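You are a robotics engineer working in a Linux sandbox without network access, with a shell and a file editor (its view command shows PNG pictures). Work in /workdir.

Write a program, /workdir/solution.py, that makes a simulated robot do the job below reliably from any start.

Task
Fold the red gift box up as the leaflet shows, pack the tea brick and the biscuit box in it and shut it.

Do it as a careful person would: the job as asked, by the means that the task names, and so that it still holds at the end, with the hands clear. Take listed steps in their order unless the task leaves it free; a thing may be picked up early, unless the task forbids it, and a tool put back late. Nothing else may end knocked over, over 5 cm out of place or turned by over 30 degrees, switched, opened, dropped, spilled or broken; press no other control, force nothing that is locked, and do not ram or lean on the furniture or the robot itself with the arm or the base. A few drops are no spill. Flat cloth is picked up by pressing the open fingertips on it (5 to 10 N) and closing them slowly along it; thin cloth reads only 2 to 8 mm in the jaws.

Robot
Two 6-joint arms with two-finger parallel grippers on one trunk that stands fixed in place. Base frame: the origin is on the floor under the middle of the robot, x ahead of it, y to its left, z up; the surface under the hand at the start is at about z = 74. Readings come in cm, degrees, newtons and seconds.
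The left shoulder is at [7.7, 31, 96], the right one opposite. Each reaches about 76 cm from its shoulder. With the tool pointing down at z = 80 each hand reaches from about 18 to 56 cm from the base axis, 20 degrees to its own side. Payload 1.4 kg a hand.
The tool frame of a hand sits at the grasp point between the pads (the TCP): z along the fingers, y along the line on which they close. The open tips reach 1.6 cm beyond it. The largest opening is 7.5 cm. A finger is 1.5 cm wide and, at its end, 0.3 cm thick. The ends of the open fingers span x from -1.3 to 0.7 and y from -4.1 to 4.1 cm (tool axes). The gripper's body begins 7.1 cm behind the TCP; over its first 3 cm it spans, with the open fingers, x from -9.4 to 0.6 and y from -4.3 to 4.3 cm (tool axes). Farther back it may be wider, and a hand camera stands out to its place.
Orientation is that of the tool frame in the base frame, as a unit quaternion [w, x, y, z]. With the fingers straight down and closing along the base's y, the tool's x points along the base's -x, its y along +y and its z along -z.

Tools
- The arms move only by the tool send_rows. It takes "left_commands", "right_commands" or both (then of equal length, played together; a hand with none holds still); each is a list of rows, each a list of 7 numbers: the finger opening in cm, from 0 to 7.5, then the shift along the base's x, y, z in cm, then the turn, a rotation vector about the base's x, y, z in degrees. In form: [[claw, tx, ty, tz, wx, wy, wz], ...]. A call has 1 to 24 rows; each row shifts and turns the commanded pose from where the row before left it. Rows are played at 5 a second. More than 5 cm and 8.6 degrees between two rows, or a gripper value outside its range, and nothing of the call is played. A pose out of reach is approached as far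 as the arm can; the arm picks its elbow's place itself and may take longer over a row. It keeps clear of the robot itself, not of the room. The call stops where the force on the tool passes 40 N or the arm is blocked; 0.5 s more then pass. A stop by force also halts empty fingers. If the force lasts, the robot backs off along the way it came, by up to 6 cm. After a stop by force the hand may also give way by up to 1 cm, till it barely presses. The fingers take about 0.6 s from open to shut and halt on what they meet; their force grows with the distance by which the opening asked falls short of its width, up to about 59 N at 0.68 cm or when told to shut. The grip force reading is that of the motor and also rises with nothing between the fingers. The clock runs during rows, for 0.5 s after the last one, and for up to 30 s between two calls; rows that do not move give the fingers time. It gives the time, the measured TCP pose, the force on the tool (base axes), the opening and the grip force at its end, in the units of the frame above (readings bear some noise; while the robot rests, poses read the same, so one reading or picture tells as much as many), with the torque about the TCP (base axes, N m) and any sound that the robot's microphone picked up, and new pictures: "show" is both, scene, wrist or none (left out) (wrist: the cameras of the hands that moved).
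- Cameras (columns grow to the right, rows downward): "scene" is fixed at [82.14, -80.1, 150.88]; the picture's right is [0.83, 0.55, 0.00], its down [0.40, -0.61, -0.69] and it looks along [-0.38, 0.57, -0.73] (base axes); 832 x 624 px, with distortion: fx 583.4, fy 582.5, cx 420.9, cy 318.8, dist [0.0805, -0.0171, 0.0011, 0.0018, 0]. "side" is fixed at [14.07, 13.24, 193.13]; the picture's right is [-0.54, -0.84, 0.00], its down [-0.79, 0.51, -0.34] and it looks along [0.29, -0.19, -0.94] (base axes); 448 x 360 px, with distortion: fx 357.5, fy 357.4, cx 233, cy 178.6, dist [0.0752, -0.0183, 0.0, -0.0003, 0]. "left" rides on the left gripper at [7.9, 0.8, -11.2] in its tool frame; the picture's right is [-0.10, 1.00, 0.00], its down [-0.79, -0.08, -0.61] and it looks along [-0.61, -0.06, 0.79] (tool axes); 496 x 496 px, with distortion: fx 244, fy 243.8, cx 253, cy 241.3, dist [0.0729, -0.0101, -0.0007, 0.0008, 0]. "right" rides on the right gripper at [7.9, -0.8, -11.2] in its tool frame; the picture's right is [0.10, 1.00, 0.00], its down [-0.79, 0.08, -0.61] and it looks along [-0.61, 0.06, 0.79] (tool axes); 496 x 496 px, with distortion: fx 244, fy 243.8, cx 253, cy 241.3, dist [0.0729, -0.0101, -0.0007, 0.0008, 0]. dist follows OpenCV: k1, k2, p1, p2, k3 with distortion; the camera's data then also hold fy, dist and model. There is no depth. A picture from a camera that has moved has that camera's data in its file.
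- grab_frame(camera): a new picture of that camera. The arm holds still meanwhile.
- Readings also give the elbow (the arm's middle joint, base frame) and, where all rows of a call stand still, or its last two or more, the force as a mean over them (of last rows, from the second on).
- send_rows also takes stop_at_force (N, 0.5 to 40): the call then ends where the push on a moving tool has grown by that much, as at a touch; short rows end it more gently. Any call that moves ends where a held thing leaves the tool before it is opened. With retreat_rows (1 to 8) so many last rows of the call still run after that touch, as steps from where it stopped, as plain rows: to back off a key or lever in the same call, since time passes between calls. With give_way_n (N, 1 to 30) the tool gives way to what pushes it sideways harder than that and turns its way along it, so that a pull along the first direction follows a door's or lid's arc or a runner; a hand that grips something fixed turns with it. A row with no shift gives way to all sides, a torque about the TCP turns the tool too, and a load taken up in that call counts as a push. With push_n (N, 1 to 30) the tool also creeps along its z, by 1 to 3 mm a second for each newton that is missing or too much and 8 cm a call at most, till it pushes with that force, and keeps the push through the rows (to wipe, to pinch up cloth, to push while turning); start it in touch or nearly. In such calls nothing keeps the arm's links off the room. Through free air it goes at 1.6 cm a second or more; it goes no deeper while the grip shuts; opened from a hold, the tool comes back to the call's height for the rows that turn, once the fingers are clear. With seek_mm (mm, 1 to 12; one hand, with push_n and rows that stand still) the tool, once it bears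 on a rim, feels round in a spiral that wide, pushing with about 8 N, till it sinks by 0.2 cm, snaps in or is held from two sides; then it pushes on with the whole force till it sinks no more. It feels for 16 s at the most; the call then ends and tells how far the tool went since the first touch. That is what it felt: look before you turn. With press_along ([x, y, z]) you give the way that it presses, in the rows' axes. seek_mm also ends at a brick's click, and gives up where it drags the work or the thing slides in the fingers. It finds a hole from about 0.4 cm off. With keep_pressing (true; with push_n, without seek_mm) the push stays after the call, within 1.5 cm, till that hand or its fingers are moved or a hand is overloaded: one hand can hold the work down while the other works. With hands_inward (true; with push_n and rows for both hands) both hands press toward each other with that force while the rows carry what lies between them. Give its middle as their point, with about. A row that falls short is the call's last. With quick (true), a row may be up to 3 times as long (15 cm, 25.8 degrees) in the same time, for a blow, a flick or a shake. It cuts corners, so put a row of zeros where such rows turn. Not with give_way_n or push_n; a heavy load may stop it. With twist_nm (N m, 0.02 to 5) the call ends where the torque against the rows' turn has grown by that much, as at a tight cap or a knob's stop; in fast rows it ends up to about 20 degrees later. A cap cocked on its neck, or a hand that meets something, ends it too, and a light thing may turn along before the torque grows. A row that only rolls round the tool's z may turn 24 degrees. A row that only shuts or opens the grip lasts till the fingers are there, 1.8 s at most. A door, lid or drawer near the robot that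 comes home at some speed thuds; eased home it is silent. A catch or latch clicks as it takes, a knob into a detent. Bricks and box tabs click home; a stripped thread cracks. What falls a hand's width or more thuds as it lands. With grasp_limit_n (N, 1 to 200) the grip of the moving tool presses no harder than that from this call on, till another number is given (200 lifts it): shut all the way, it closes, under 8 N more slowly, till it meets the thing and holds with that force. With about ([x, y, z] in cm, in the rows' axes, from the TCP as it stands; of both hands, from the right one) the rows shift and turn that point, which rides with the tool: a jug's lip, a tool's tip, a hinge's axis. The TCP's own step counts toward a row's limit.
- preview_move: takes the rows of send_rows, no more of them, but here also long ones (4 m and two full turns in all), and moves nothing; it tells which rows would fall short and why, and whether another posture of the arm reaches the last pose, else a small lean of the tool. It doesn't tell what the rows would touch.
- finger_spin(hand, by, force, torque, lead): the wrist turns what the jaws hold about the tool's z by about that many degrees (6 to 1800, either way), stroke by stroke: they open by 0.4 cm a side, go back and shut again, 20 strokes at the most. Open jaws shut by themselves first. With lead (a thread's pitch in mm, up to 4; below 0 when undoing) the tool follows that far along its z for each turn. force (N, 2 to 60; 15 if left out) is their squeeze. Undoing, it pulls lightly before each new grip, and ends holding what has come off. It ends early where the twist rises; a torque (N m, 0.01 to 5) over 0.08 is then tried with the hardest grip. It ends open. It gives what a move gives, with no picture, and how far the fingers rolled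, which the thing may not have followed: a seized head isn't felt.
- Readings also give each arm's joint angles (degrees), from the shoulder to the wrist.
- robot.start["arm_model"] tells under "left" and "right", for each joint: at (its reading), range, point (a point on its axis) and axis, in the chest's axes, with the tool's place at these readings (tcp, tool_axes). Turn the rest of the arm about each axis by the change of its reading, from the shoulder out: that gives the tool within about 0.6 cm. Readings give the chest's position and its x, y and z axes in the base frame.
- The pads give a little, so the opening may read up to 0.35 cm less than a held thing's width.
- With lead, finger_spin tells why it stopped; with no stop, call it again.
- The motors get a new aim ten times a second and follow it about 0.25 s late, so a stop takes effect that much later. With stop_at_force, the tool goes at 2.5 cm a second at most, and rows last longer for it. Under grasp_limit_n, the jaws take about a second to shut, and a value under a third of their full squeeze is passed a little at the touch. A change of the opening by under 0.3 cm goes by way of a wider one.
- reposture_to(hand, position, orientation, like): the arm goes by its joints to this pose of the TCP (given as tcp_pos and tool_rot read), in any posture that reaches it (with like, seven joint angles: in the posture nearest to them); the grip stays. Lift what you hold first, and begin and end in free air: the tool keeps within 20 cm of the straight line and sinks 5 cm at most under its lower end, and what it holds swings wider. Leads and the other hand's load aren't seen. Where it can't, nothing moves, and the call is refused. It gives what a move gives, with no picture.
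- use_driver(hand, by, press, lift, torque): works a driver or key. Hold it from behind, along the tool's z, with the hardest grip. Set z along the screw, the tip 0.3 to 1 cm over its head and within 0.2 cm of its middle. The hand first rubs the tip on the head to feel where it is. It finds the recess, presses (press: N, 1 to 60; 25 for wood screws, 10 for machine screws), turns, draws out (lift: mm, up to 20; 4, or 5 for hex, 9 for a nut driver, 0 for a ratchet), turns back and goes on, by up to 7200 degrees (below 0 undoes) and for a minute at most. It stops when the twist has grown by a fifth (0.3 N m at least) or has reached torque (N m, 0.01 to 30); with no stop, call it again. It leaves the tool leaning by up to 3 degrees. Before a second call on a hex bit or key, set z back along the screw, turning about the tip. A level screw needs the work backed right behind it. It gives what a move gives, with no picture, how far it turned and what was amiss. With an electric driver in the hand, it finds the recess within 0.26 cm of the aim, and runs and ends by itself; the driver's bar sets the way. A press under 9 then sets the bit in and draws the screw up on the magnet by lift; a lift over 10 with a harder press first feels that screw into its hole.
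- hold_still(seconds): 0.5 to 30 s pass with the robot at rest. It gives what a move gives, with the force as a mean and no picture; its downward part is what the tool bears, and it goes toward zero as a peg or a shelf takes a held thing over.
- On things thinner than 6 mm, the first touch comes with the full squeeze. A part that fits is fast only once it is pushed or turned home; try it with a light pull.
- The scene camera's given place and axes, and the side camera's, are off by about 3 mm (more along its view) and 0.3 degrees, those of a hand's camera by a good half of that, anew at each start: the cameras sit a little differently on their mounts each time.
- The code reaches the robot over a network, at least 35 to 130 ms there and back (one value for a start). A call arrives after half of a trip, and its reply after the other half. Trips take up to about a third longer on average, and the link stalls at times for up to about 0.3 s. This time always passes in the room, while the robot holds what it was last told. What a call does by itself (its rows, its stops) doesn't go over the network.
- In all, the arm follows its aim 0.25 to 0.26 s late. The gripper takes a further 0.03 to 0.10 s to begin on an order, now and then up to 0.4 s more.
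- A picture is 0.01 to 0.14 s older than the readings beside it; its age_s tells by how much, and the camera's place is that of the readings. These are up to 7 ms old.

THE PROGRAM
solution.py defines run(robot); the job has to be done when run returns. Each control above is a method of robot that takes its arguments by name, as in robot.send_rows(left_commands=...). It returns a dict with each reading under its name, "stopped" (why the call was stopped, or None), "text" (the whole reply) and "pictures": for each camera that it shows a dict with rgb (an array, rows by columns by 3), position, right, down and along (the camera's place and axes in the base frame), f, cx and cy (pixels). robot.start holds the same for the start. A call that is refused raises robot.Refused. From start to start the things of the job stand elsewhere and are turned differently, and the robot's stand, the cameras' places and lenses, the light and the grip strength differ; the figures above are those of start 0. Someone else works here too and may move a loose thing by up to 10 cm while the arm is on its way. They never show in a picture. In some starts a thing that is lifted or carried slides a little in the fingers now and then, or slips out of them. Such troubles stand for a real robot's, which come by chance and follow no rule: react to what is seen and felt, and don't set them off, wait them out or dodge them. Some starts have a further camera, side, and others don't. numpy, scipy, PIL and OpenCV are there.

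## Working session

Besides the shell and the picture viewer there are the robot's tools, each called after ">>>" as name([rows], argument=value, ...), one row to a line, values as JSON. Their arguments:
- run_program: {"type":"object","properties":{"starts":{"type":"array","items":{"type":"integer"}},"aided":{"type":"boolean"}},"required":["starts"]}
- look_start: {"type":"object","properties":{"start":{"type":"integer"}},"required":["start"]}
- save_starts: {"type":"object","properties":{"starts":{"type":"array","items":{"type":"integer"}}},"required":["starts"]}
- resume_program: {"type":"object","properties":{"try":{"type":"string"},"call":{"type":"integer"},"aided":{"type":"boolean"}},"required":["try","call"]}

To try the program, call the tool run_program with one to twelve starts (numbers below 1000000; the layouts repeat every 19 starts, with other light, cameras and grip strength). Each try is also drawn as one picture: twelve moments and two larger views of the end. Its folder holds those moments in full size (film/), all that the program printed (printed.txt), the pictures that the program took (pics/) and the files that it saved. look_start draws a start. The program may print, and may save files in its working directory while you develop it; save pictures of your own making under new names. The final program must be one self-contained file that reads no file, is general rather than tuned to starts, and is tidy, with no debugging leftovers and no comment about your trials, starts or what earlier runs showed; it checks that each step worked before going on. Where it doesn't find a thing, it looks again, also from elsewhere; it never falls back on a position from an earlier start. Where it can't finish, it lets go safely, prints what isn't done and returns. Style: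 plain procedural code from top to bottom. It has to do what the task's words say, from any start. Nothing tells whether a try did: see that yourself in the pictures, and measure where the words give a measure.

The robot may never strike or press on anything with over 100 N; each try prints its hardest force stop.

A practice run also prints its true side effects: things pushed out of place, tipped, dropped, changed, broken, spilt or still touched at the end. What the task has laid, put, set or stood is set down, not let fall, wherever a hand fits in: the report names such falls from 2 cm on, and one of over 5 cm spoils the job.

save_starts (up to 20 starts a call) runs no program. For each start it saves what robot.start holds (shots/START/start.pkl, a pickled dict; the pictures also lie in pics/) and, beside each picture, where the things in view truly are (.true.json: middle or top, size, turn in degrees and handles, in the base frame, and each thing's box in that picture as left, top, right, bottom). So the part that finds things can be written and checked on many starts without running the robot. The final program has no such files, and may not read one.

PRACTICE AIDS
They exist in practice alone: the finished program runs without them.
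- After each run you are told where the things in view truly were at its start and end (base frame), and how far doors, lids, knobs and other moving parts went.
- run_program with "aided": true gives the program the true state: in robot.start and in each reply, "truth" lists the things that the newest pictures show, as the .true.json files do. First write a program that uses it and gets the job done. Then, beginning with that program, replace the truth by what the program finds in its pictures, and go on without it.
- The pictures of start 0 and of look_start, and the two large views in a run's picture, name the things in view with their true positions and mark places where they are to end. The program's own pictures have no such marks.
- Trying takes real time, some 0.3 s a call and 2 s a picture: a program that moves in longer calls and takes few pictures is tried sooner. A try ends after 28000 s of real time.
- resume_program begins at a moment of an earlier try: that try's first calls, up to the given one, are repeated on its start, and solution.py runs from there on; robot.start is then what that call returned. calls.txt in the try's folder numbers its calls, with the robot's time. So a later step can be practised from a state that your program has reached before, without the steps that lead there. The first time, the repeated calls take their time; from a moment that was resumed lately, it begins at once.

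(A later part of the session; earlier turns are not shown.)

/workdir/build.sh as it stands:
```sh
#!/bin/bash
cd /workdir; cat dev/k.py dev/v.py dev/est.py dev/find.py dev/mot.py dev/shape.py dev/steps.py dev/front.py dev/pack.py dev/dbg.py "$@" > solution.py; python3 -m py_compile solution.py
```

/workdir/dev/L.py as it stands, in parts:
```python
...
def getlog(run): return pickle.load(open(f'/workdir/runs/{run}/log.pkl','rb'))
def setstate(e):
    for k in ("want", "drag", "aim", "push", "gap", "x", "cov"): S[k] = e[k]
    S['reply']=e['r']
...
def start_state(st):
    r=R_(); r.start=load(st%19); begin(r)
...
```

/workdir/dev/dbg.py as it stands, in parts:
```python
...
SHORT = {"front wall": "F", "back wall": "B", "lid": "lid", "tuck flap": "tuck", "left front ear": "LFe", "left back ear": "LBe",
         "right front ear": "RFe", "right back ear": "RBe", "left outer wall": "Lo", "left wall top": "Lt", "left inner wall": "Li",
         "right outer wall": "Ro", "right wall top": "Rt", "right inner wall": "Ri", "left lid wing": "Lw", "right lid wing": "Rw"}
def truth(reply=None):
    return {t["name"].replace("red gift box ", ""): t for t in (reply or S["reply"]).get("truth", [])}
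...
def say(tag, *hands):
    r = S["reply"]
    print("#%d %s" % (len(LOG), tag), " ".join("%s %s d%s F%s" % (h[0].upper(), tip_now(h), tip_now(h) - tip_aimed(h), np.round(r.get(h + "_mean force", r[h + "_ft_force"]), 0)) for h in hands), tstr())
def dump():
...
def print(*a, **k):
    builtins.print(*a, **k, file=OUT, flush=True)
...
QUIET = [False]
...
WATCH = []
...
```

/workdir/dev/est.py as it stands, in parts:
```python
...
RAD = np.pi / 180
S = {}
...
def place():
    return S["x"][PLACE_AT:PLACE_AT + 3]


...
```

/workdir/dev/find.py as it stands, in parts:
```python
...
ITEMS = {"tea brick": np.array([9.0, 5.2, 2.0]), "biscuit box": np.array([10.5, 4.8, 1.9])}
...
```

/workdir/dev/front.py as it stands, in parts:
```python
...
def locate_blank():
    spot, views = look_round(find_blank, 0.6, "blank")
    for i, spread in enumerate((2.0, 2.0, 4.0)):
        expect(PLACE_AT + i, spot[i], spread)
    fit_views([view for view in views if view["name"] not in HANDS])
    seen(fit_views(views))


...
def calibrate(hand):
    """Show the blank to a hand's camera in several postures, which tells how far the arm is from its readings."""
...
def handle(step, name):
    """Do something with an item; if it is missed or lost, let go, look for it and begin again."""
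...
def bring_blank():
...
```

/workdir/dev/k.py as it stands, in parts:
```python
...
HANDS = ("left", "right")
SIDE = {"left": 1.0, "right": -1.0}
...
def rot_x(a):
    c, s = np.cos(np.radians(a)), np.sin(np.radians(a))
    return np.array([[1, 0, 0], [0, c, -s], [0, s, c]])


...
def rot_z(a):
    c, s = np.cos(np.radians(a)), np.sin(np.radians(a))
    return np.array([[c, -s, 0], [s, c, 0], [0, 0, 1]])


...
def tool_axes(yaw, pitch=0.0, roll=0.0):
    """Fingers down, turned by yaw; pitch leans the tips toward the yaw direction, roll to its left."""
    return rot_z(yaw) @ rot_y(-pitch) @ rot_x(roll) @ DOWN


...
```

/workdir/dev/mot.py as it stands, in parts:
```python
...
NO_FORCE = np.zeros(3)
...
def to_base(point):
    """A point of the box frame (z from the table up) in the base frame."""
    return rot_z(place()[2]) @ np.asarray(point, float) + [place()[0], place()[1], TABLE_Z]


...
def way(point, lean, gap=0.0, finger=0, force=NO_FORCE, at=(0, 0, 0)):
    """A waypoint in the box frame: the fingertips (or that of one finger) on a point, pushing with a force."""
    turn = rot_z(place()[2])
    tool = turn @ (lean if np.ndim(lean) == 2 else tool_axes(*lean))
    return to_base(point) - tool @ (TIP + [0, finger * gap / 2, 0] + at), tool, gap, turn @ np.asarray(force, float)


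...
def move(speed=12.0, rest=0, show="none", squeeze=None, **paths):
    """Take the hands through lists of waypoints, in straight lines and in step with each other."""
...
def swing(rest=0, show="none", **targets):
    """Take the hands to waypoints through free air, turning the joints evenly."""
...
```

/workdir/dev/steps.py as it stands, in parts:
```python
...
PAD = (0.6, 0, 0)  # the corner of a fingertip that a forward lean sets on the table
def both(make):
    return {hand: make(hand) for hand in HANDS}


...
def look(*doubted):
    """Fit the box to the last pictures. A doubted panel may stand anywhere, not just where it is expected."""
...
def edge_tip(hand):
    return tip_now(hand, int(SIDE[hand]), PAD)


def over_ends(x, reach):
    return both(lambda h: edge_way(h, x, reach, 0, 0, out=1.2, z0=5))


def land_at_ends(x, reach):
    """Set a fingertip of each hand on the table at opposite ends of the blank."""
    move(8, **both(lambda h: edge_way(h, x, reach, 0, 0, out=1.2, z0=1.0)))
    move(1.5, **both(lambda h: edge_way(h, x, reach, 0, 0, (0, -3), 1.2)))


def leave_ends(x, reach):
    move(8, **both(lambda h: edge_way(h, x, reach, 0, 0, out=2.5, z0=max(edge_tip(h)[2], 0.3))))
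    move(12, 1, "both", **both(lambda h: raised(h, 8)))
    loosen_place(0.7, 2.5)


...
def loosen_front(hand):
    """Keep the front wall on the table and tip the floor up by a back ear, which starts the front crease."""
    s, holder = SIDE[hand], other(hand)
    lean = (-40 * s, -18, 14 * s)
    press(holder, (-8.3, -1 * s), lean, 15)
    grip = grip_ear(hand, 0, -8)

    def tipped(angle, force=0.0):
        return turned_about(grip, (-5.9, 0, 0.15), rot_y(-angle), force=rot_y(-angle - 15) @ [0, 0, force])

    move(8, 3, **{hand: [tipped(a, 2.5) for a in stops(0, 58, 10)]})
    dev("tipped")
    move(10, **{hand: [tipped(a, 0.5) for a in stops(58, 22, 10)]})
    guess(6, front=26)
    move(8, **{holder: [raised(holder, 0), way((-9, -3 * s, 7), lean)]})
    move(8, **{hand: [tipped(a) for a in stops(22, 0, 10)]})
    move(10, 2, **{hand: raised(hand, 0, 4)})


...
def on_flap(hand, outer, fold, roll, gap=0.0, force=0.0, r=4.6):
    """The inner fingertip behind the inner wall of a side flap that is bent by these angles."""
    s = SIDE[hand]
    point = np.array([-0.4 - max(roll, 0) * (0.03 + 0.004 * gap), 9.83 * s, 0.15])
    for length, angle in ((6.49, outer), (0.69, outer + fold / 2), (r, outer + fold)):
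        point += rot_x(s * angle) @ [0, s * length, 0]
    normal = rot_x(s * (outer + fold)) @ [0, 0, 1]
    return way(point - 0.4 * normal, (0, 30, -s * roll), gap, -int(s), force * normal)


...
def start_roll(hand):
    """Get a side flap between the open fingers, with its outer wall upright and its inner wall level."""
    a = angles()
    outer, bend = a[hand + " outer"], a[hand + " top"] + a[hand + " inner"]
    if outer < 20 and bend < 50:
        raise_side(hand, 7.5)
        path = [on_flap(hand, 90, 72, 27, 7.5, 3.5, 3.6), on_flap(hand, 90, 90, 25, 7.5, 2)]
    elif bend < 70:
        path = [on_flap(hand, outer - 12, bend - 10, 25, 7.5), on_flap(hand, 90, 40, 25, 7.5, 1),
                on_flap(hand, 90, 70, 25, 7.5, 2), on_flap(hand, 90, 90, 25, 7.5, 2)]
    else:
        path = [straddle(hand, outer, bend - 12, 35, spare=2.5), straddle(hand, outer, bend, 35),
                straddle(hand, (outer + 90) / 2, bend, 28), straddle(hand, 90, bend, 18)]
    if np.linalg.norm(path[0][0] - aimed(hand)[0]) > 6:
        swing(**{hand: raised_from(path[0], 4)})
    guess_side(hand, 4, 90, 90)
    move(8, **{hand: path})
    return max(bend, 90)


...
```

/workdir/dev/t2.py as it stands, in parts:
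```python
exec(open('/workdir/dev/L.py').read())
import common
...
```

```bash
cd /workdir && cat > /tmp/p1.py <<'E'
exec(open('/workdir/dev/L.py').read())
import re
for run in sys.argv[1:]:
    start_state(int(run.split('start')[1])); L=getlog(run); out=[]; prev=None
    for i,l in enumerate(L):
        setstate(l); T=truth()
        if abs(S['gap']['left']-3.4)>.01 or abs(S['gap']['right']-3.4)>.01 or abs(edge_tip('left')[0])>2: continue
        pu={h:rot_z(-place()[2])@S['push'][h] for h in HANDS}
        if abs(pu['left'][1])<8.9: continue
        row=[]
        for h in HANDS:
            s=SIDE[h]; g=lambda n:T.get(h+' '+n,{'now':np.nan})['now']
            o,t,n=g('outer wall'),g('wall top'),g('inner wall'); tip=edge_tip(h)
            if pu[h][2]<-4.9 and tip[2]<1: Z=globals().setdefault('Z',{}); Z[h]=tip[2]; 
            zz=6.49*np.sin(o*RAD)+.69*np.sin((o+t)*RAD)+6.34*np.sin((o+t+n)*RAD)+.15*(1-np.cos((o+t+n)*RAD))
            F=rot_z(-place()[2])@S['reply'][h+'_ft_force']
            row.append('%4.0f dz%5.2f z0%5.2f F%4.0f%4.0f'%(o+t+n,tip[2]-Z[h]-zz,Z[h],s*F[1],F[2]))
        print(run[-2:],i+1,'t%.1f'%l['t'],' | '.join(row))
E
python3 /tmp/p1.py 061_start38 061_start40 061_start42 061_start44 061_start46 060_start22
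```

```text
38 71 t162.0    0 dz-0.02 z0-0.31 F   7   2 |   -0 dz 0.01 z0-0.16 F   9   5
38 72 t163.2    5 dz-0.03 z0-0.31 F   7   0 |    5 dz 0.10 z0-0.16 F   8  -0
38 73 t164.3   14 dz-0.01 z0-0.31 F   8  -1 |   14 dz 0.07 z0-0.16 F   7  -1
38 74 t165.5   24 dz-0.02 z0-0.31 F   8   1 |   25 dz 0.03 z0-0.16 F   7   0
38 75 t166.7   32 dz-0.02 z0-0.31 F   8   2 |   33 dz-0.02 z0-0.16 F   7   1
38 76 t167.9   42 dz-0.05 z0-0.31 F   8   3 |   43 dz-0.04 z0-0.16 F   7   2
38 77 t169.1   49 dz-0.07 z0-0.31 F   7   4 |   51 dz-0.11 z0-0.16 F   9   6
40 61 t123.0    0 dz 0.00 z0-0.03 F   8   4 |    0 dz 0.00 z0-0.29 F   7   4
40 62 t124.2    6 dz-0.01 z0-0.03 F   8  -1 |    6 dz 0.12 z0-0.29 F   8  -1
40 63 t125.5   13 dz 0.00 z0-0.03 F   7  -1 |   14 dz 0.08 z0-0.29 F   8  -1
40 64 t126.7   23 dz-0.03 z0-0.03 F   8   1 |   26 dz 0.07 z0-0.29 F   8  -0
40 65 t127.9   33 dz-0.00 z0-0.03 F   8   1 |   35 dz 0.06 z0-0.29 F   9   2
40 66 t129.1   40 dz-0.02 z0-0.03 F   7   3 |   45 dz-0.03 z0-0.29 F   6   3
40 67 t130.3    6 dz 3.31 z0-0.03 F   1  -1 |    9 dz 3.50 z0-0.29 F   2   0
40 81 t152.1    4 dz-0.48 z0-0.01 F   9   2 |    5 dz-0.55 z0-0.30 F   7   4
40 82 t153.3   15 dz-0.50 z0-0.01 F   9   1 |   19 dz-0.50 z0-0.30 F   7   1
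40 83 t154.5   23 dz-0.49 z0-0.01 F   8   2 |   27 dz-0.55 z0-0.30 F   7   1
40 84 t155.7   32 dz-0.52 z0-0.01 F   8   1 |   34 dz-0.54 z0-0.30 F   7   1
40 85 t156.9   39 dz-0.52 z0-0.01 F   7   2 |   42 dz-0.55 z0-0.30 F   7   1
40 86 t158.1   48 dz-0.54 z0-0.01 F   7   4 |   60 dz-1.07 z0-0.30 F   6   3
40 87 t159.3   44 dz-0.49 z0-0.01 F   3   0 |  105 dz-2.46 z0-0.30 F   4   2
42 53 t112.8    0 dz 0.00 z0-0.09 F   7   4 |    0 dz 0.00 z0 0.06 F   8   7
42 54 t114.0    6 dz 0.02 z0-0.09 F   8  -1 |    8 dz 0.03 z0 0.06 F   7   0
42 55 t115.2   13 dz 0.01 z0-0.09 F   8   1 |   13 dz 0.04 z0 0.06 F   8   0
42 56 t116.5   23 dz-0.04 z0-0.09 F   7   0 |   25 dz 0.04 z0 0.06 F   8   1
42 57 t117.7   -0 dz 3.57 z0-0.09 F   1   0 |    2 dz 3.92 z0 0.06 F  -1  -2
42 71 t139.3   -0 dz 0.01 z0-0.10 F   7   3 |    2 dz-0.19 z0 0.04 F   8   6
42 72 t140.5    9 dz 0.01 z0-0.10 F   8  -1 |   11 dz-0.07 z0 0.04 F   6  -1
42 73 t141.7   16 dz 0.03 z0-0.10 F   8  -0 |   21 dz-0.10 z0 0.04 F   7  -0
42 74 t142.9   25 dz-0.01 z0-0.10 F   7   2 |   27 dz-0.13 z0 0.04 F   7   1
42 75 t144.2    1 dz 3.16 z0-0.10 F  -0  -1 |    5 dz 3.58 z0 0.04 F  -0  -2
42 89 t166.2    0 dz-0.03 z0-0.11 F   8   4 |    1 dz-0.15 z0 0.06 F   9   6
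42 90 t167.5    7 dz 0.04 z0-0.11 F   8  -1 |    8 dz-0.08 z0 0.06 F   7  -1
42 91 t168.7   16 dz 0.02 z0-0.11 F   9  -1 |   20 dz-0.10 z0 0.06 F   7  -1
42 92 t169.9   25 dz-0.00 z0-0.11 F   7   1 |   27 dz-0.12 z0 0.06 F   8   1
42 93 t171.1   34 dz-0.03 z0-0.11 F   8   2 |   34 dz-0.14 z0 0.06 F   7   1
42 94 t172.3   43 dz-0.05 z0-0.11 F   7   4 |   45 dz-0.18 z0 0.06 F   7   3
42 95 t173.5   10 dz 3.38 z0-0.11 F   0   1 |   16 dz 2.89 z0 0.06 F   3   2
44 45 t99.9    0 dz-0.02 z0-0.20 F   8   4 |    0 dz 0.00 z0 0.06 F   8   4
44 46 t101.2    4 dz 0.02 z0-0.20 F   8  -1 |    7 dz 0.09 z0 0.06 F   8  -0
44 47 t102.4   12 dz 0.02 z0-0.20 F   7  -1 |   15 dz 0.06 z0 0.06 F   8  -1
44 48 t103.8   23 dz-0.00 z0-0.20 F   8   1 |   25 dz 0.02 z0 0.06 F   8  -0
44 49 t105.1   32 dz-0.01 z0-0.20 F   6   2 |   34 dz 0.04 z0 0.06 F   7   0
44 50 t106.3    1 dz 3.49 z0-0.20 F   1  -1 |    3 dz 4.72 z0 0.06 F   0  -0
44 64 t128.7    1 dz-0.12 z0-0.15 F  10   4 |    2 dz-0.23 z0 0.06 F   7   6
44 65 t129.9    8 dz-0.13 z0-0.15 F   7  -2 |   11 dz-0.20 z0 0.06 F   7  -1
44 66 t131.2   17 dz-0.13 z0-0.15 F   8  -1 |   21 dz-0.23 z0 0.06 F   7   0
44 67 t132.4   25 dz-0.13 z0-0.15 F   8   1 |   29 dz-0.24 z0 0.06 F   7   1
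44 68 t133.7   33 dz-0.16 z0-0.15 F   7   1 |   38 dz-0.25 z0 0.06 F   7   1
44 69 t134.9   42 dz-0.17 z0-0.15 F   8   3 |   48 dz-0.31 z0 0.06 F   8   3
44 70 t136.2   43 dz-0.13 z0-0.15 F   4   2 |   94 dz-2.51 z0 0.06 F   4   2
46 45 t100.1    0 dz-0.05 z0-0.23 F   8   5 |    0 dz 0.00 z0-0.03 F   8   5
46 46 t101.4    3 dz 0.05 z0-0.23 F   8  -1 |    5 dz 0.25 z0-0.03 F   8  -2
46 47 t102.6   13 dz 0.01 z0-0.23 F   7  -0 |   14 dz 0.18 z0-0.03 F   8  -1
46 48 t103.8   23 dz-0.01 z0-0.23 F   7   1 |   23 dz 0.16 z0-0.03 F   8  -1
46 49 t105.2   33 dz-0.04 z0-0.23 F   8   1 |   34 dz 0.12 z0-0.03 F   7   1
46 50 t106.5   43 dz-0.09 z0-0.23 F   7   3 |   41 dz 0.07 z0-0.03 F   8   1
46 51 t107.7   48 dz-0.10 z0-0.23 F   7   4 |   50 dz-0.05 z0-0.03 F   9   5
22 60 t129.1    0 dz 0.00 z0-0.19 F   8   3 |    0 dz 0.00 z0-0.22 F   7   2
22 61 t130.3    5 dz 0.08 z0-0.19 F   7  -1 |    5 dz 0.08 z0-0.22 F   8  -1
22 62 t131.5   13 dz 0.06 z0-0.19 F   8   1 |   15 dz 0.08 z0-0.22 F   8  -1
22 63 t132.7   24 dz 0.01 z0-0.19 F   7   1 |   26 dz 0.06 z0-0.22 F   7   1
22 64 t133.8   -1 dz 3.16 z0-0.19 F   1  -0 |   -0 dz 4.47 z0-0.22 F   0  -0
```

```bash
cd /workdir && python3 - <<'E'
s=open('dev/steps.py').read()
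s=s.replace("lean = (-40 * s, -18, 14 * s)","lean = (80 * s, 38, 6 * s)")
open('dev/steps.py','w').write(s)
E
cat > dev/e7.py <<'E'
V = dict(lean=9, rot=0.33, yaw=7, pitch=7)
def edge_way(hand, x, crease, r, angle, force=(0, 0), out=0.0, z0=0.0, drag=NO_FORCE):
    s = SIDE[hand]
    point = (x, s * (crease + r * np.cos(angle * RAD) + out), z0 + r * np.sin(angle * RAD))
    stretch = np.clip(np.linalg.norm(to_base(point)[:2] - (6, 30 * s)) - 48, 0, 15)
    tool = rot_x(s * V['rot'] * angle) @ tool_axes(V['yaw'] * s, V['pitch'] + 0.22 * angle + 2 * stretch, -V['lean'] * s)
    return way(point, tool, 3.4, int(s), np.array([0, -s * force[0], force[1]]) + drag, PAD)
def flaps():
    T = truth()
    return [sum(T.get(h + ' ' + n, {'now': np.nan})['now'] for n in ('outer wall', 'wall top', 'inner wall')) for h in HANDS]
def pry_test(squeezes, x=0, crease=16.7, r=6.65, lift=3.3, knee=40, angle=29):
    def edge(hand, a, force):
        return edge_way(hand, x, crease, r, a, force, 0.0, z0[hand])
    def load(a, squeeze=9):
        return squeeze, min(lift, 0.6 + a * lift / knee) / np.cos(a * RAD) - squeeze * np.tan(a * RAD)
    swing(**over_ends(x, crease + r))
    land_at_ends(x, crease + r)
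    move(3, 1, **both(lambda h: [edge_way(h, x, crease, r, 0, (inward, -5)) for inward in (4, 9)]))
    z0 = both(lambda h: edge_tip(h)[2])
    asked, got = both(lambda h: 0.0), both(lambda h: 0.0)
    out = []
    for N in [9] * 4 + list(squeezes):
        for h in HANDS:
            asked[h] += np.clip(0.7 * (angle - got[h]), -8, 8)
        move(3, 1, **both(lambda h: edge(h, asked[h], load(got[h], N))))
        got = both(lambda h: np.degrees(np.arcsin(np.clip((edge_tip(h)[2] - z0[h]) / r, 0, 1))))
        out.append("%g:%.0f/%.0f" % (N, *flaps()))
        if edge_tip("left")[1] - edge_tip("right")[1] < sum(crease + r * np.cos(got[h] * RAD) for h in HANDS) - 2.2 or min(flaps()) < min(got.values()) - 12:
            out.append("SLIP L%s R%s" % (np.round(edge_tip('left'), 1), np.round(edge_tip('right'), 1)))
            break
    print("T", list(V.values()), *out[2:])
    move(3, **both(lambda h: [edge(h, got[h] - 15, load(got[h] - 15)), edge(h, got[h] - 15, (0, 0))]))
    leave_ends(x, crease + r)
def main():
    WATCH[:]=[]; QUIET[0]=False
    locate_blank()
    for h in HANDS: calibrate(h)
    for n in ITEMS: handle(park, n)
    base = dict(V); down = (8, 7, 6, 5, 4.2, 3.5)
    for change, sq in (({}, down), (dict(rot=0.0), down), (dict(rot=0.8), down), (dict(lean=1), down), (dict(lean=18), down), (dict(yaw=0, pitch=0), down), (dict(yaw=20), down), ({}, (10.5, 12, 13.5, 15))):
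        V.update(base); bring_blank(); V.update(change)
        pry_test(sq)
        look()
E
./build.sh dev/e7.py && python3 dev/dry.py 4
```

```text
dry calls 175 time 247
```

>>> run_program(starts=[42,44,22,40], aided=true)

```text
start 42: the program ran to its end; ended at 319 s after 204 calls; force stops 0; side effects: none; picture: runs/062_start42/film.png
truly, at the start (base frame, cm): red gift box middle [38.5, -10.7, 74.1], turned -92.0 degrees; tea brick middle [53.0, 26.4, 75.0], turned 94.0 degrees; red gift box inside top [38.9, -10.7, 74.3], turned -92.0 degrees; biscuit box middle [55.5, -35.3, 74.9], turned 35.0 degrees; red gift box right inner wall middle [37.9, -30.9, 74.1], turned to 0.0 degrees (shut 90.0, open 0.0); red gift box right wall top middle [38.0, -27.4, 74.1], turned to 0.0 degrees (shut 90.0, open 0.0); red gift box right front ear middle [29.1, -22.6, 74.1], turned to -0.0 degrees (shut 90.0, open 0.0); red gift box right outer wall middle [38.1, -23.8, 74.1], turned to -0.0 degrees (shut 90.0, open 0.0); red gift box left inner wall middle [39.0, 9.5, 74.1], turned to 0.0 degrees (shut 90.0, open 0.0); red gift box right back ear middle [47.1, -23.1, 74.1], turned to 0.0 degrees (shut 90.0, open 0.0); red gift box left wall top middle [38.9, 5.9, 74.1], turned to 0.0 degrees (shut 90.0, open 0.0)
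truly, at the end (base frame, cm): red gift box middle [38.7, 11.1, 74.1], turned -90.0 degrees; tea brick middle [45.7, 47.2, 75.0], turned -180.0 degrees; red gift box inside top [39.1, 11.1, 74.3], turned -90.0 degrees; biscuit box middle [45.0, -42.8, 74.9], turned 0.0 degrees; red gift box left inner wall middle [38.8, 31.3, 74.3], turned to 1.0 degrees (shut 90.0, open 0.0); red gift box right inner wall middle [38.6, -9.1, 74.2], turned to 0.8 degrees (shut 90.0, open 0.0); red gift box left wall top middle [38.8, 27.8, 74.2], turned to 0.9 degrees (shut 90.0, open 0.0); red gift box right wall top middle [38.7, -5.6, 74.2], turned to 0.7 degrees (shut 90.0, open 0.0); red gift box left outer wall middle [38.8, 24.2, 74.2], turned to 0.4 degrees (shut 90.0, open 0.0); red gift box right outer wall middle [38.7, -2.0, 74.2], turned to 0.0 degrees (shut 90.0, open 0.0); red gift box left back ear middle [47.8, 23.2, 74.2], turned to 0.2 degrees (shut 90.0, open 0.0); red gift box right back ear middle [47.7, -1.1, 74.2], turned to 0.1 degrees (shut 90.0, open 0.0); red gift box left front ear middle [29.8, 23.3, 74.2], turned to 0.2 degrees (shut 90.0, open 0.0); red gift box right front ear middle [29.7, -1.0, 74.2], turned to 0.2 degrees (shut 90.0, open 0.0); red gift box left lid wing middle [57.0, 22.1, 74.2], turned to 0.4 degrees (shut 90.0, open 0.0); red gift box right lid wing middle [56.9, -0.1, 74.2], turned to 0.2 degrees (shut 90.0, open 0.0)
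truly, parts that move: red gift box right inner wall turns from 90 (shut) to 0 (open) degrees: 0 at the start, -0.5 to 14.8 on the way, 0.8 at the end; red gift box right wall top turns from 90 (shut) to 0 (open) degrees: 0 at the start, -0.6 to 14.8 on the way, 0.7 at the end; red gift box right front ear turns from 90 (shut) to 0 (open) degrees: -0 at the start, -0 to 0.2 on the way, 0.2 at the end; red gift box right outer wall turns from 90 (shut) to 0 (open) degrees: -0 at the start, -0 to 6.5 on the way, 0 at the end; red gift box left inner wall turns from 90 (shut) to 0 (open) degrees: 0 at the start, -0.6 to 14.8 on the way, 1 at the end; red gift box right back ear turns from 90 (shut) to 0 (open) degrees: 0 at the start, -0.1 to 0.2 on the way, 0.1 at the end; red gift box left wall top turns from 90 (shut) to 0 (open) degrees: 0 at the start, -0.6 to 13.9 on the way, 0.9 at the end; red gift box right lid wing turns from 90 (shut) to 0 (open) degrees: 0 at the start, 0 to 0.2 on the way, 0.2 at the end

start 44: the program ran to its end; ended at 285 s after 180 calls; force stops 0; side effects: none; picture: runs/062_start44/film.png
truly, at the start (base frame, cm): red gift box middle [40.3, -1.6, 74.1], turned -56.0 degrees; tea brick middle [39.5, 30.7, 75.0], turned 150.0 degrees; red gift box inside top [40.6, -1.4, 74.3], turned -56.0 degrees; biscuit box middle [49.9, -39.5, 74.9], turned 144.0 degrees; red gift box left inner wall middle [29.0, 15.2, 74.1], turned to 0.0 degrees (shut 90.0, open 0.0); red gift box left wall top middle [31.0, 12.3, 74.1], turned to 0.0 degrees (shut 90.0, open 0.0); red gift box left back ear middle [41.0, 13.5, 74.1], turned to 0.0 degrees (shut 90.0, open 0.0); red gift box left lid wing middle [49.2, 17.8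, 74.1], turned to 0.0 degrees (shut 90.0, open 0.0); red gift box left outer wall middle [33.0, 9.3, 74.1], turned to -0.0 degrees (shut 90.0, open 0.0); red gift box right front ear middle [39.6, -16.7, 74.1], turned to -0.0 degrees (shut 90.0, open 0.0); leaflet middle [71.7, -39.2, 87.3], turned -88.0 degrees
truly, at the end (base frame, cm): red gift box middle [38.2, 11.0, 74.2], turned -90.0 degrees; tea brick middle [45.4, 46.9, 75.0], turned 180.0 degrees; red gift box inside top [38.6, 11.0, 74.3], turned -90.0 degrees; biscuit box middle [44.5, -43.0, 74.9], turned -180.0 degrees; red gift box right inner wall middle [38.1, -9.2, 74.4], turned to 3.4 degrees (shut 90.0, open 0.0); red gift box left inner wall middle [38.3, 31.2, 74.5], turned to 4.4 degrees (shut 90.0, open 0.0); red gift box right wall top middle [38.1, -5.7, 74.2], turned to 0.8 degrees (shut 90.0, open 0.0); red gift box left wall top middle [38.3, 27.7, 74.2], turned to 0.9 degrees (shut 90.0, open 0.0); red gift box right outer wall middle [38.1, -2.1, 74.2], turned to 0.2 degrees (shut 90.0, open 0.0); red gift box left outer wall middle [38.3, 24.1, 74.2], turned to 0.4 degrees (shut 90.0, open 0.0); red gift box right back ear middle [47.1, -1.2, 74.2], turned to 0.2 degrees (shut 90.0, open 0.0); red gift box left back ear middle [47.3, 23.1, 74.2], turned to 0.2 degrees (shut 90.0, open 0.0); red gift box right front ear middle [29.1, -1.1, 74.2], turned to 0.2 degrees (shut 90.0, open 0.0); red gift box left front ear middle [29.3, 23.2, 74.2], turned to 0.2 degrees (shut 90.0, open 0.0); red gift box right lid wing middle [56.3, -0.2, 74.2], turned to 0.2 degrees (shut 90.0, open 0.0); red gift box left lid wing middle [56.5, 22.0, 74.2], turned to 0.1 degrees (shut 90.0, open 0.0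)
truly, parts that move: red gift box left inner wall turns from 90 (shut) to 0 (open) degrees: 0 at the start, -0.7 to 16.7 on the way, 4.4 at the end; red gift box left wall top turns from 90 (shut) to 0 (open) degrees: 0 at the start, -0.8 to 14.8 on the way, 0.9 at the end; red gift box left back ear turns from 90 (shut) to 0 (open) degrees: 0 at the start, 0 to 0.7 on the way, 0.2 at the end; red gift box left lid wing turns from 90 (shut) to 0 (open) degrees: 0 at the start, 0 to 0.1 on the way, 0.1 at the end; red gift box left outer wall turns from 90 (shut) to 0 (open) degrees: -0 at the start, -0 to 6.6 on the way, 0.4 at the end; red gift box right front ear turns from 90 (shut) to 0 (open) degrees: -0 at the start, -0 to 0.2 on the way, 0.2 at the end; red gift box right inner wall turns from 90 (shut) to 0 (open) degrees: 0 at the start, -0.4 to 15.8 on the way, 3.4 at the end; red gift box right wall top turns from 90 (shut) to 0 (open) degrees: 0 at the start, -0.5 to 14.5 on the way, 0.8 at the end

start 22: the program ran to its end; ended at 355 s after 229 calls; force stops 0; side effects: none; picture: runs/062_start22/film.png
truly, at the start (base frame, cm): red gift box middle [35.1, -14.7, 74.1], turned -58.0 degrees; tea brick middle [51.1, 18.2, 75.0], turned -71.0 degrees; red gift box inside top [35.5, -14.5, 74.3], turned -58.0 degrees; biscuit box middle [43.1, -44.6, 74.9], turned -135.0 degrees; red gift box right front ear middle [33.9, -29.8, 74.1], turned to -0.0 degrees (shut 90.0, open 0.0); red gift box right inner wall middle [45.9, -31.8, 74.1], turned to 0.0 degrees (shut 90.0, open 0.0); red gift box right wall top middle [44.0, -28.8, 74.1], turned to 0.0 degrees (shut 90.0, open 0.0); red gift box front wall middle [27.4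, -19.5, 74.1], turned to 0.0 degrees (shut 90.0, open 0.0); red gift box right outer wall middle [42.1, -25.8, 74.1], turned to -0.0 degrees (shut 90.0, open 0.0); red gift box left inner wall middle [24.4, 2.4, 74.1], turned to 0.0 degrees (shut 90.0, open 0.0); red gift box left lid wing middle [44.7, 4.4, 74.1], turned to 0.0 degrees (shut 90.0, open 0.0); red gift box left back ear middle [36.3, 0.4, 74.1], turned to 0.0 degrees (shut 90.0, open 0.0); red gift box left wall top middle [26.3, -0.6, 74.1], turned to 0.0 degrees (shut 90.0, open 0.0)
truly, at the end (base frame, cm): red gift box middle [38.9, 11.5, 74.2], turned -90.0 degrees; tea brick middle [45.9, 47.4, 75.0], turned 0.0 degrees; red gift box inside top [39.3, 11.5, 74.3], turned -90.0 degrees; biscuit box middle [45.2, -42.8, 74.9], turned 180.0 degrees; red gift box left inner wall middle [39.0, 31.7, 74.6], turned to 4.5 degrees (shut 90.0, open 0.0); red gift box right inner wall middle [38.8, -8.7, 74.4], turned to 3.4 degrees (shut 90.0, open 0.0); red gift box left wall top middle [39.0, 28.2, 74.2], turned to 1.0 degrees (shut 90.0, open 0.0); red gift box right wall top middle [38.8, -5.2, 74.2], turned to 0.8 degrees (shut 90.0, open 0.0); red gift box left outer wall middle [39.0, 24.6, 74.2], turned to 0.5 degrees (shut 90.0, open 0.0); red gift box right outer wall middle [38.8, -1.6, 74.2], turned to 0.1 degrees (shut 90.0, open 0.0); red gift box right back ear middle [47.9, -0.7, 74.2], turned to 0.1 degrees (shut 90.0, open 0.0); red gift box left back ear middle [48.0, 23.5, 74.2], turned to 0.5 degrees (shut 90.0, open 0.0); red gift box left front ear middle [29.9, 23.6, 74.2], turned to 0.2 degrees (shut 90.0, open 0.0); red gift box right front ear middle [29.8, -0.6, 74.2],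 turned to 0.2 degrees (shut 90.0, open 0.0); red gift box right lid wing middle [57.0, 0.3, 74.2], turned to 0.2 degrees (shut 90.0, open 0.0); red gift box left lid wing middle [57.1, 22.5, 74.2], turned to 0.2 degrees (shut 90.0, open 0.0)
truly, parts that move: red gift box right front ear turns from 90 (shut) to 0 (open) degrees: -0 at the start, -0 to 0.2 on the way, 0.2 at the end; red gift box right inner wall turns from 90 (shut) to 0 (open) degrees: 0 at the start, -0.7 to 15.6 on the way, 3.4 at the end; red gift box right wall top turns from 90 (shut) to 0 (open) degrees: 0 at the start, -0.7 to 14.8 on the way, 0.8 at the end; red gift box front wall turns from 90 (shut) to 0 (open) degrees: 0 at the start, 0 to 0.1 on the way, 0.1 at the end; red gift box right outer wall turns from 90 (shut) to 0 (open) degrees: -0 at the start, -0 to 5.9 on the way, 0.1 at the end; red gift box left inner wall turns from 90 (shut) to 0 (open) degrees: 0 at the start, -0.6 to 16.9 on the way, 4.5 at the end; red gift box left lid wing turns from 90 (shut) to 0 (open) degrees: 0 at the start, 0 to 0.2 on the way, 0.2 at the end; red gift box left back ear turns from 90 (shut) to 0 (open) degrees: 0 at the start, 0 to 1.4 on the way, 0.5 at the end

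start 40: the program ran to its end; ended at 311 s after 202 calls; force stops 0; side effects: none; picture: runs/062_start40/film.png
truly, at the start (base frame, cm): red gift box middle [28.6, -1.9, 74.1], turned -98.0 degrees; tea brick middle [54.2, 25.1, 75.0], turned 13.0 degrees; red gift box inside top [29.0, -1.9, 74.3], turned -98.0 degrees; biscuit box middle [41.6, -28.9, 74.9], turned -167.0 degrees; red gift box right inner wall middle [25.8, -21.9, 74.1], turned to 0.0 degrees (shut 90.0, open 0.0); red gift box left inner wall middle [31.5, 18.1, 74.1], turned to 0.0 degrees (shut 90.0, open 0.0); red gift box right wall top middle [26.3, -18.4, 74.1], turned to 0.0 degrees (shut 90.0, open 0.0); red gift box left wall top middle [31.0, 14.6, 74.1], turned to 0.0 degrees (shut 90.0, open 0.0); red gift box right outer wall middle [26.8, -14.9, 74.1], turned to -0.0 degrees (shut 90.0, open 0.0); red gift box left front ear middle [21.4, 11.4, 74.1], turned to -0.0 degrees (shut 90.0, open 0.0); red gift box left outer wall middle [30.5, 11.1, 74.1], turned to -0.0 degrees (shut 90.0, open 0.0); red gift box right back ear middle [35.8, -15.2, 74.1], turned to 0.0 degrees (shut 90.0, open 0.0); red gift box right front ear middle [18.0, -12.6, 74.1], turned to -0.0 degrees (shut 90.0, open 0.0)
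truly, at the end (base frame, cm): red gift box middle [38.0, 11.1, 74.1], turned -91.0 degrees; tea brick middle [45.4, 47.2, 75.0], turned 0.0 degrees; red gift box inside top [38.4, 11.1, 74.3], turned -91.0 degrees; biscuit box middle [44.9, -42.5, 74.9], turned -180.0 degrees; red gift box right inner wall middle [37.7, -9.1, 74.5], turned to 3.6 degrees (shut 90.0, open 0.0); red gift box left inner wall middle [38.3, 31.3, 74.5], turned to 4.7 degrees (shut 90.0, open 0.0); red gift box right wall top middle [37.8, -5.6, 74.2], turned to 0.8 degrees (shut 90.0, open 0.0); red gift box left wall top middle [38.3, 27.7, 74.2], turned to 0.8 degrees (shut 90.0, open 0.0); red gift box right outer wall middle [37.8, -2.0, 74.2], turned to 0.4 degrees (shut 90.0, open 0.0); red gift box left outer wall middle [38.2, 24.2, 74.2], turned to 0.2 degrees (shut 90.0, open 0.0); red gift box right back ear middle [46.9, -1.2, 74.2], turned to 0.1 degrees (shut 90.0, open 0.0); red gift box right front ear middle [28.8, -0.9, 74.2], turned to 0.4 degrees (shut 90.0, open 0.0); red gift box left back ear middle [47.2, 23.1, 74.2], turned to 0.1 degrees (shut 90.0, open 0.0); red gift box left front ear middle [29.2, 23.3, 74.2], turned to 0.1 degrees (shut 90.0, open 0.0); red gift box right lid wing middle [56.1, -0.3, 74.2], turned to 0.5 degrees (shut 90.0, open 0.0); red gift box left lid wing middle [56.4, 21.9, 74.2], turned to 0.1 degrees (shut 90.0, open 0.0)
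truly, parts that move: red gift box right inner wall turns from 90 (shut) to 0 (open) degrees: 0 at the start, -0.7 to 15.6 on the way, 3.6 at the end; red gift box left inner wall turns from 90 (shut) to 0 (open) degrees: 0 at the start, -0.7 to 17.9 on the way, 4.7 at the end; red gift box right wall top turns from 90 (shut) to 0 (open) degrees: 0 at the start, -0.7 to 14.7 on the way, 0.8 at the end; red gift box left wall top turns from 90 (shut) to 0 (open) degrees: 0 at the start, -0.7 to 14.4 on the way, 0.8 at the end; red gift box right outer wall turns from 90 (shut) to 0 (open) degrees: -0 at the start, -0 to 6.7 on the way, 0.4 at the end; red gift box left front ear turns from 90 (shut) to 0 (open) degrees: -0 at the start, -0 to 0.1 on the way, 0.1 at the end; red gift box left outer wall turns from 90 (shut) to 0 (open) degrees: -0 at the start, -0.1 to 6.7 on the way, 0.2 at the end; red gift box right back ear turns from 90 (shut) to 0 (open) degrees: 0 at the start, -0.1 to 1 on the way, 0.1 at the end
```

```bash
cd /workdir; for s in 42 44 22 40; do echo "--- $s"; grep '^T' runs/062_start$s/log.txt | cut -c1-200; done
```

```text
--- 42
T [9, 0.33, 7, 7] 9:24/24 9:27/26 8:28/27 7:28/27 6:28/28 5:27/25 4.2:-0/-0 SLIP L[ 0.2 20.9  3.1] R[  0.6 -21.    3.3]
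T [9, 0.0, 7, 7] 9:22/23 9:27/26 8:28/27 7:28/27 6:28/27 5:27/27 4.2:24/25 3.5:0/-0 SLIP L[ 0.3 21.5  3.4] R[  0.1 -21.5   3.4]
T [9, 0.8, 7, 7] 9:23/25 9:28/29 8:28/29 7:28/29 6:28/25 5:24/24 4.2:23/22 3.5:22/22
T [1, 0.33, 7, 7]
T [18, 0.33, 7, 7] 9:22/24 9:-1/-0 SLIP L[-0.4 19.1  2.9] R[  0.2 -19.1   3.9]
T [9, 0.33, 0, 0] 9:22/26 9:27/28 8:28/29 7:28/29 6:28/27 5:25/23 4.2:24/23 3.5:-0/-0 SLIP L[ 0.1 21.3  3.1] R[  0.3 -21.8   3.4]
T [9, 0.33, 20, 7] 9:23/25 9:26/27 8:27/28 7:0/-0 SLIP L[-0.1 19.9  2.9] R[  0.3 -19.4   3.4]
T [9, 0.33, 7, 7] 9:22/22 9:27/29 10.5:28/30 12:28/30 13.5:28/28 15:28/28
--- 44
T [9, 0.33, 7, 7] 9:22/23 9:27/27 8:27/28 7:28/28 6:27/26 5:23/25 4.2:22/23 3.5:-0/-0 SLIP L[ 0.1 21.6  3.2] R[  0.4 -21.2   3.2]
T [9, 0.0, 7, 7] 9:22/23 9:27/26 8:27/27 7:28/27 6:28/27 5:26/27 4.2:-0/-0 SLIP L[ 0.1 21.3  3.1] R[  0.3 -21.2   3.5]
T [9, 0.8, 7, 7] 9:22/25 9:26/28 8:28/28 7:28/28 6:26/28 5:24/26 4.2:23/22 3.5:22/23
T [1, 0.33, 7, 7]
T [18, 0.33, 7, 7] 9:23/23 9:26/27 8:-1/-0 SLIP L[-0.2 19.7  3. ] R[  0.5 -19.2   4. ]
T [9, 0.33, 0, 0] 9:22/24 9:26/28 8:27/28 7:27/28 6:27/28 5:26/25 4.2:23/23 3.5:22/22
T [9, 0.33, 20, 7] 9:24/24 9:28/28 8:30/28 7:30/28 6:27/29 5:25/26 4.2:24/22 3.5:23/23
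T [9, 0.33, 7, 7] 9:24/24 9:29/27 10.5:30/29 12:31/30 13.5:31/30 15:31/30
--- 22
T [9, 0.33, 7, 7] 9:23/26 9:27/27 8:27/28 7:-1/-1 SLIP L[-0.1 20.1  3. ] R[  0.4 -19.3   3.2]
T [9, 0.0, 7, 7] 9:21/24 9:26/26 8:-0/-1 SLIP L[-0.4 19.5  3.1] R[  0.1 -19.4   3.3]
T [9, 0.8, 7, 7] 9:22/27 9:27/27 8:28/28 7:28/28 6:28/28 5:24/23 4.2:23/23 3.5:23/23
T [1, 0.33, 7, 7]
T [18, 0.33, 7, 7] 9:22/26 9:-0/-0 SLIP L[-1.2 18.8  2.6] R[  0.6 -18.5   3.8]
T [9, 0.33, 0, 0] 9:22/25 9:27/27 8:28/28 7:28/28 6:28/28 5:26/26 4.2:23/23 3.5:22/22
T [9, 0.33, 20, 7] 9:23/26 9:28/28 8:29/30 7:29/30 6:29/28 5:27/25 4.2:25/24 3.5:23/24
T [9, 0.33, 7, 7] 9:25/26 9:29/28 10.5:31/30 12:31/30 13.5:31/30 15:31/30
--- 40
T [9, 0.33, 7, 7] 9:25/24 9:-1/-1 SLIP L[-0.1 19.6  2.9] R[  0.3 -18.8   3.2]
T [9, 0.0, 7, 7] 9:20/22 9:27/26 8:28/26 7:28/26 6:28/26 5:26/25 4.2:24/23 3.5:1/0 SLIP L[ 0.1 21.5  3.3] R[  0.3 -21.5   3.1]
T [9, 0.8, 7, 7] 9:25/27 9:28/27 8:29/28 7:29/29 6:29/26 5:24/24 4.2:23/24 3.5:22/22
T [1, 0.33, 7, 7]
T [18, 0.33, 7, 7] 9:26/25 9:28/26 8:-1/-1 SLIP L[-0.2 19.9  3.2] R[  0.  -19.2   3.6]
T [9, 0.33, 0, 0] 9:24/28 9:27/28 8:28/28 7:28/28 6:28/28 5:-1/-1 SLIP L[-0.  20.9  3.1] R[  0.2 -20.5   2.9]
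T [9, 0.33, 20, 7] 9:23/24 9:27/27 8:29/28 7:29/27 6:26/28 5:25/25 4.2:23/22 3.5:23/23
T [9, 0.33, 7, 7] 9:27/25 9:29/28 10.5:30/30 12:30/30 13.5:30/30 15:32/30
```

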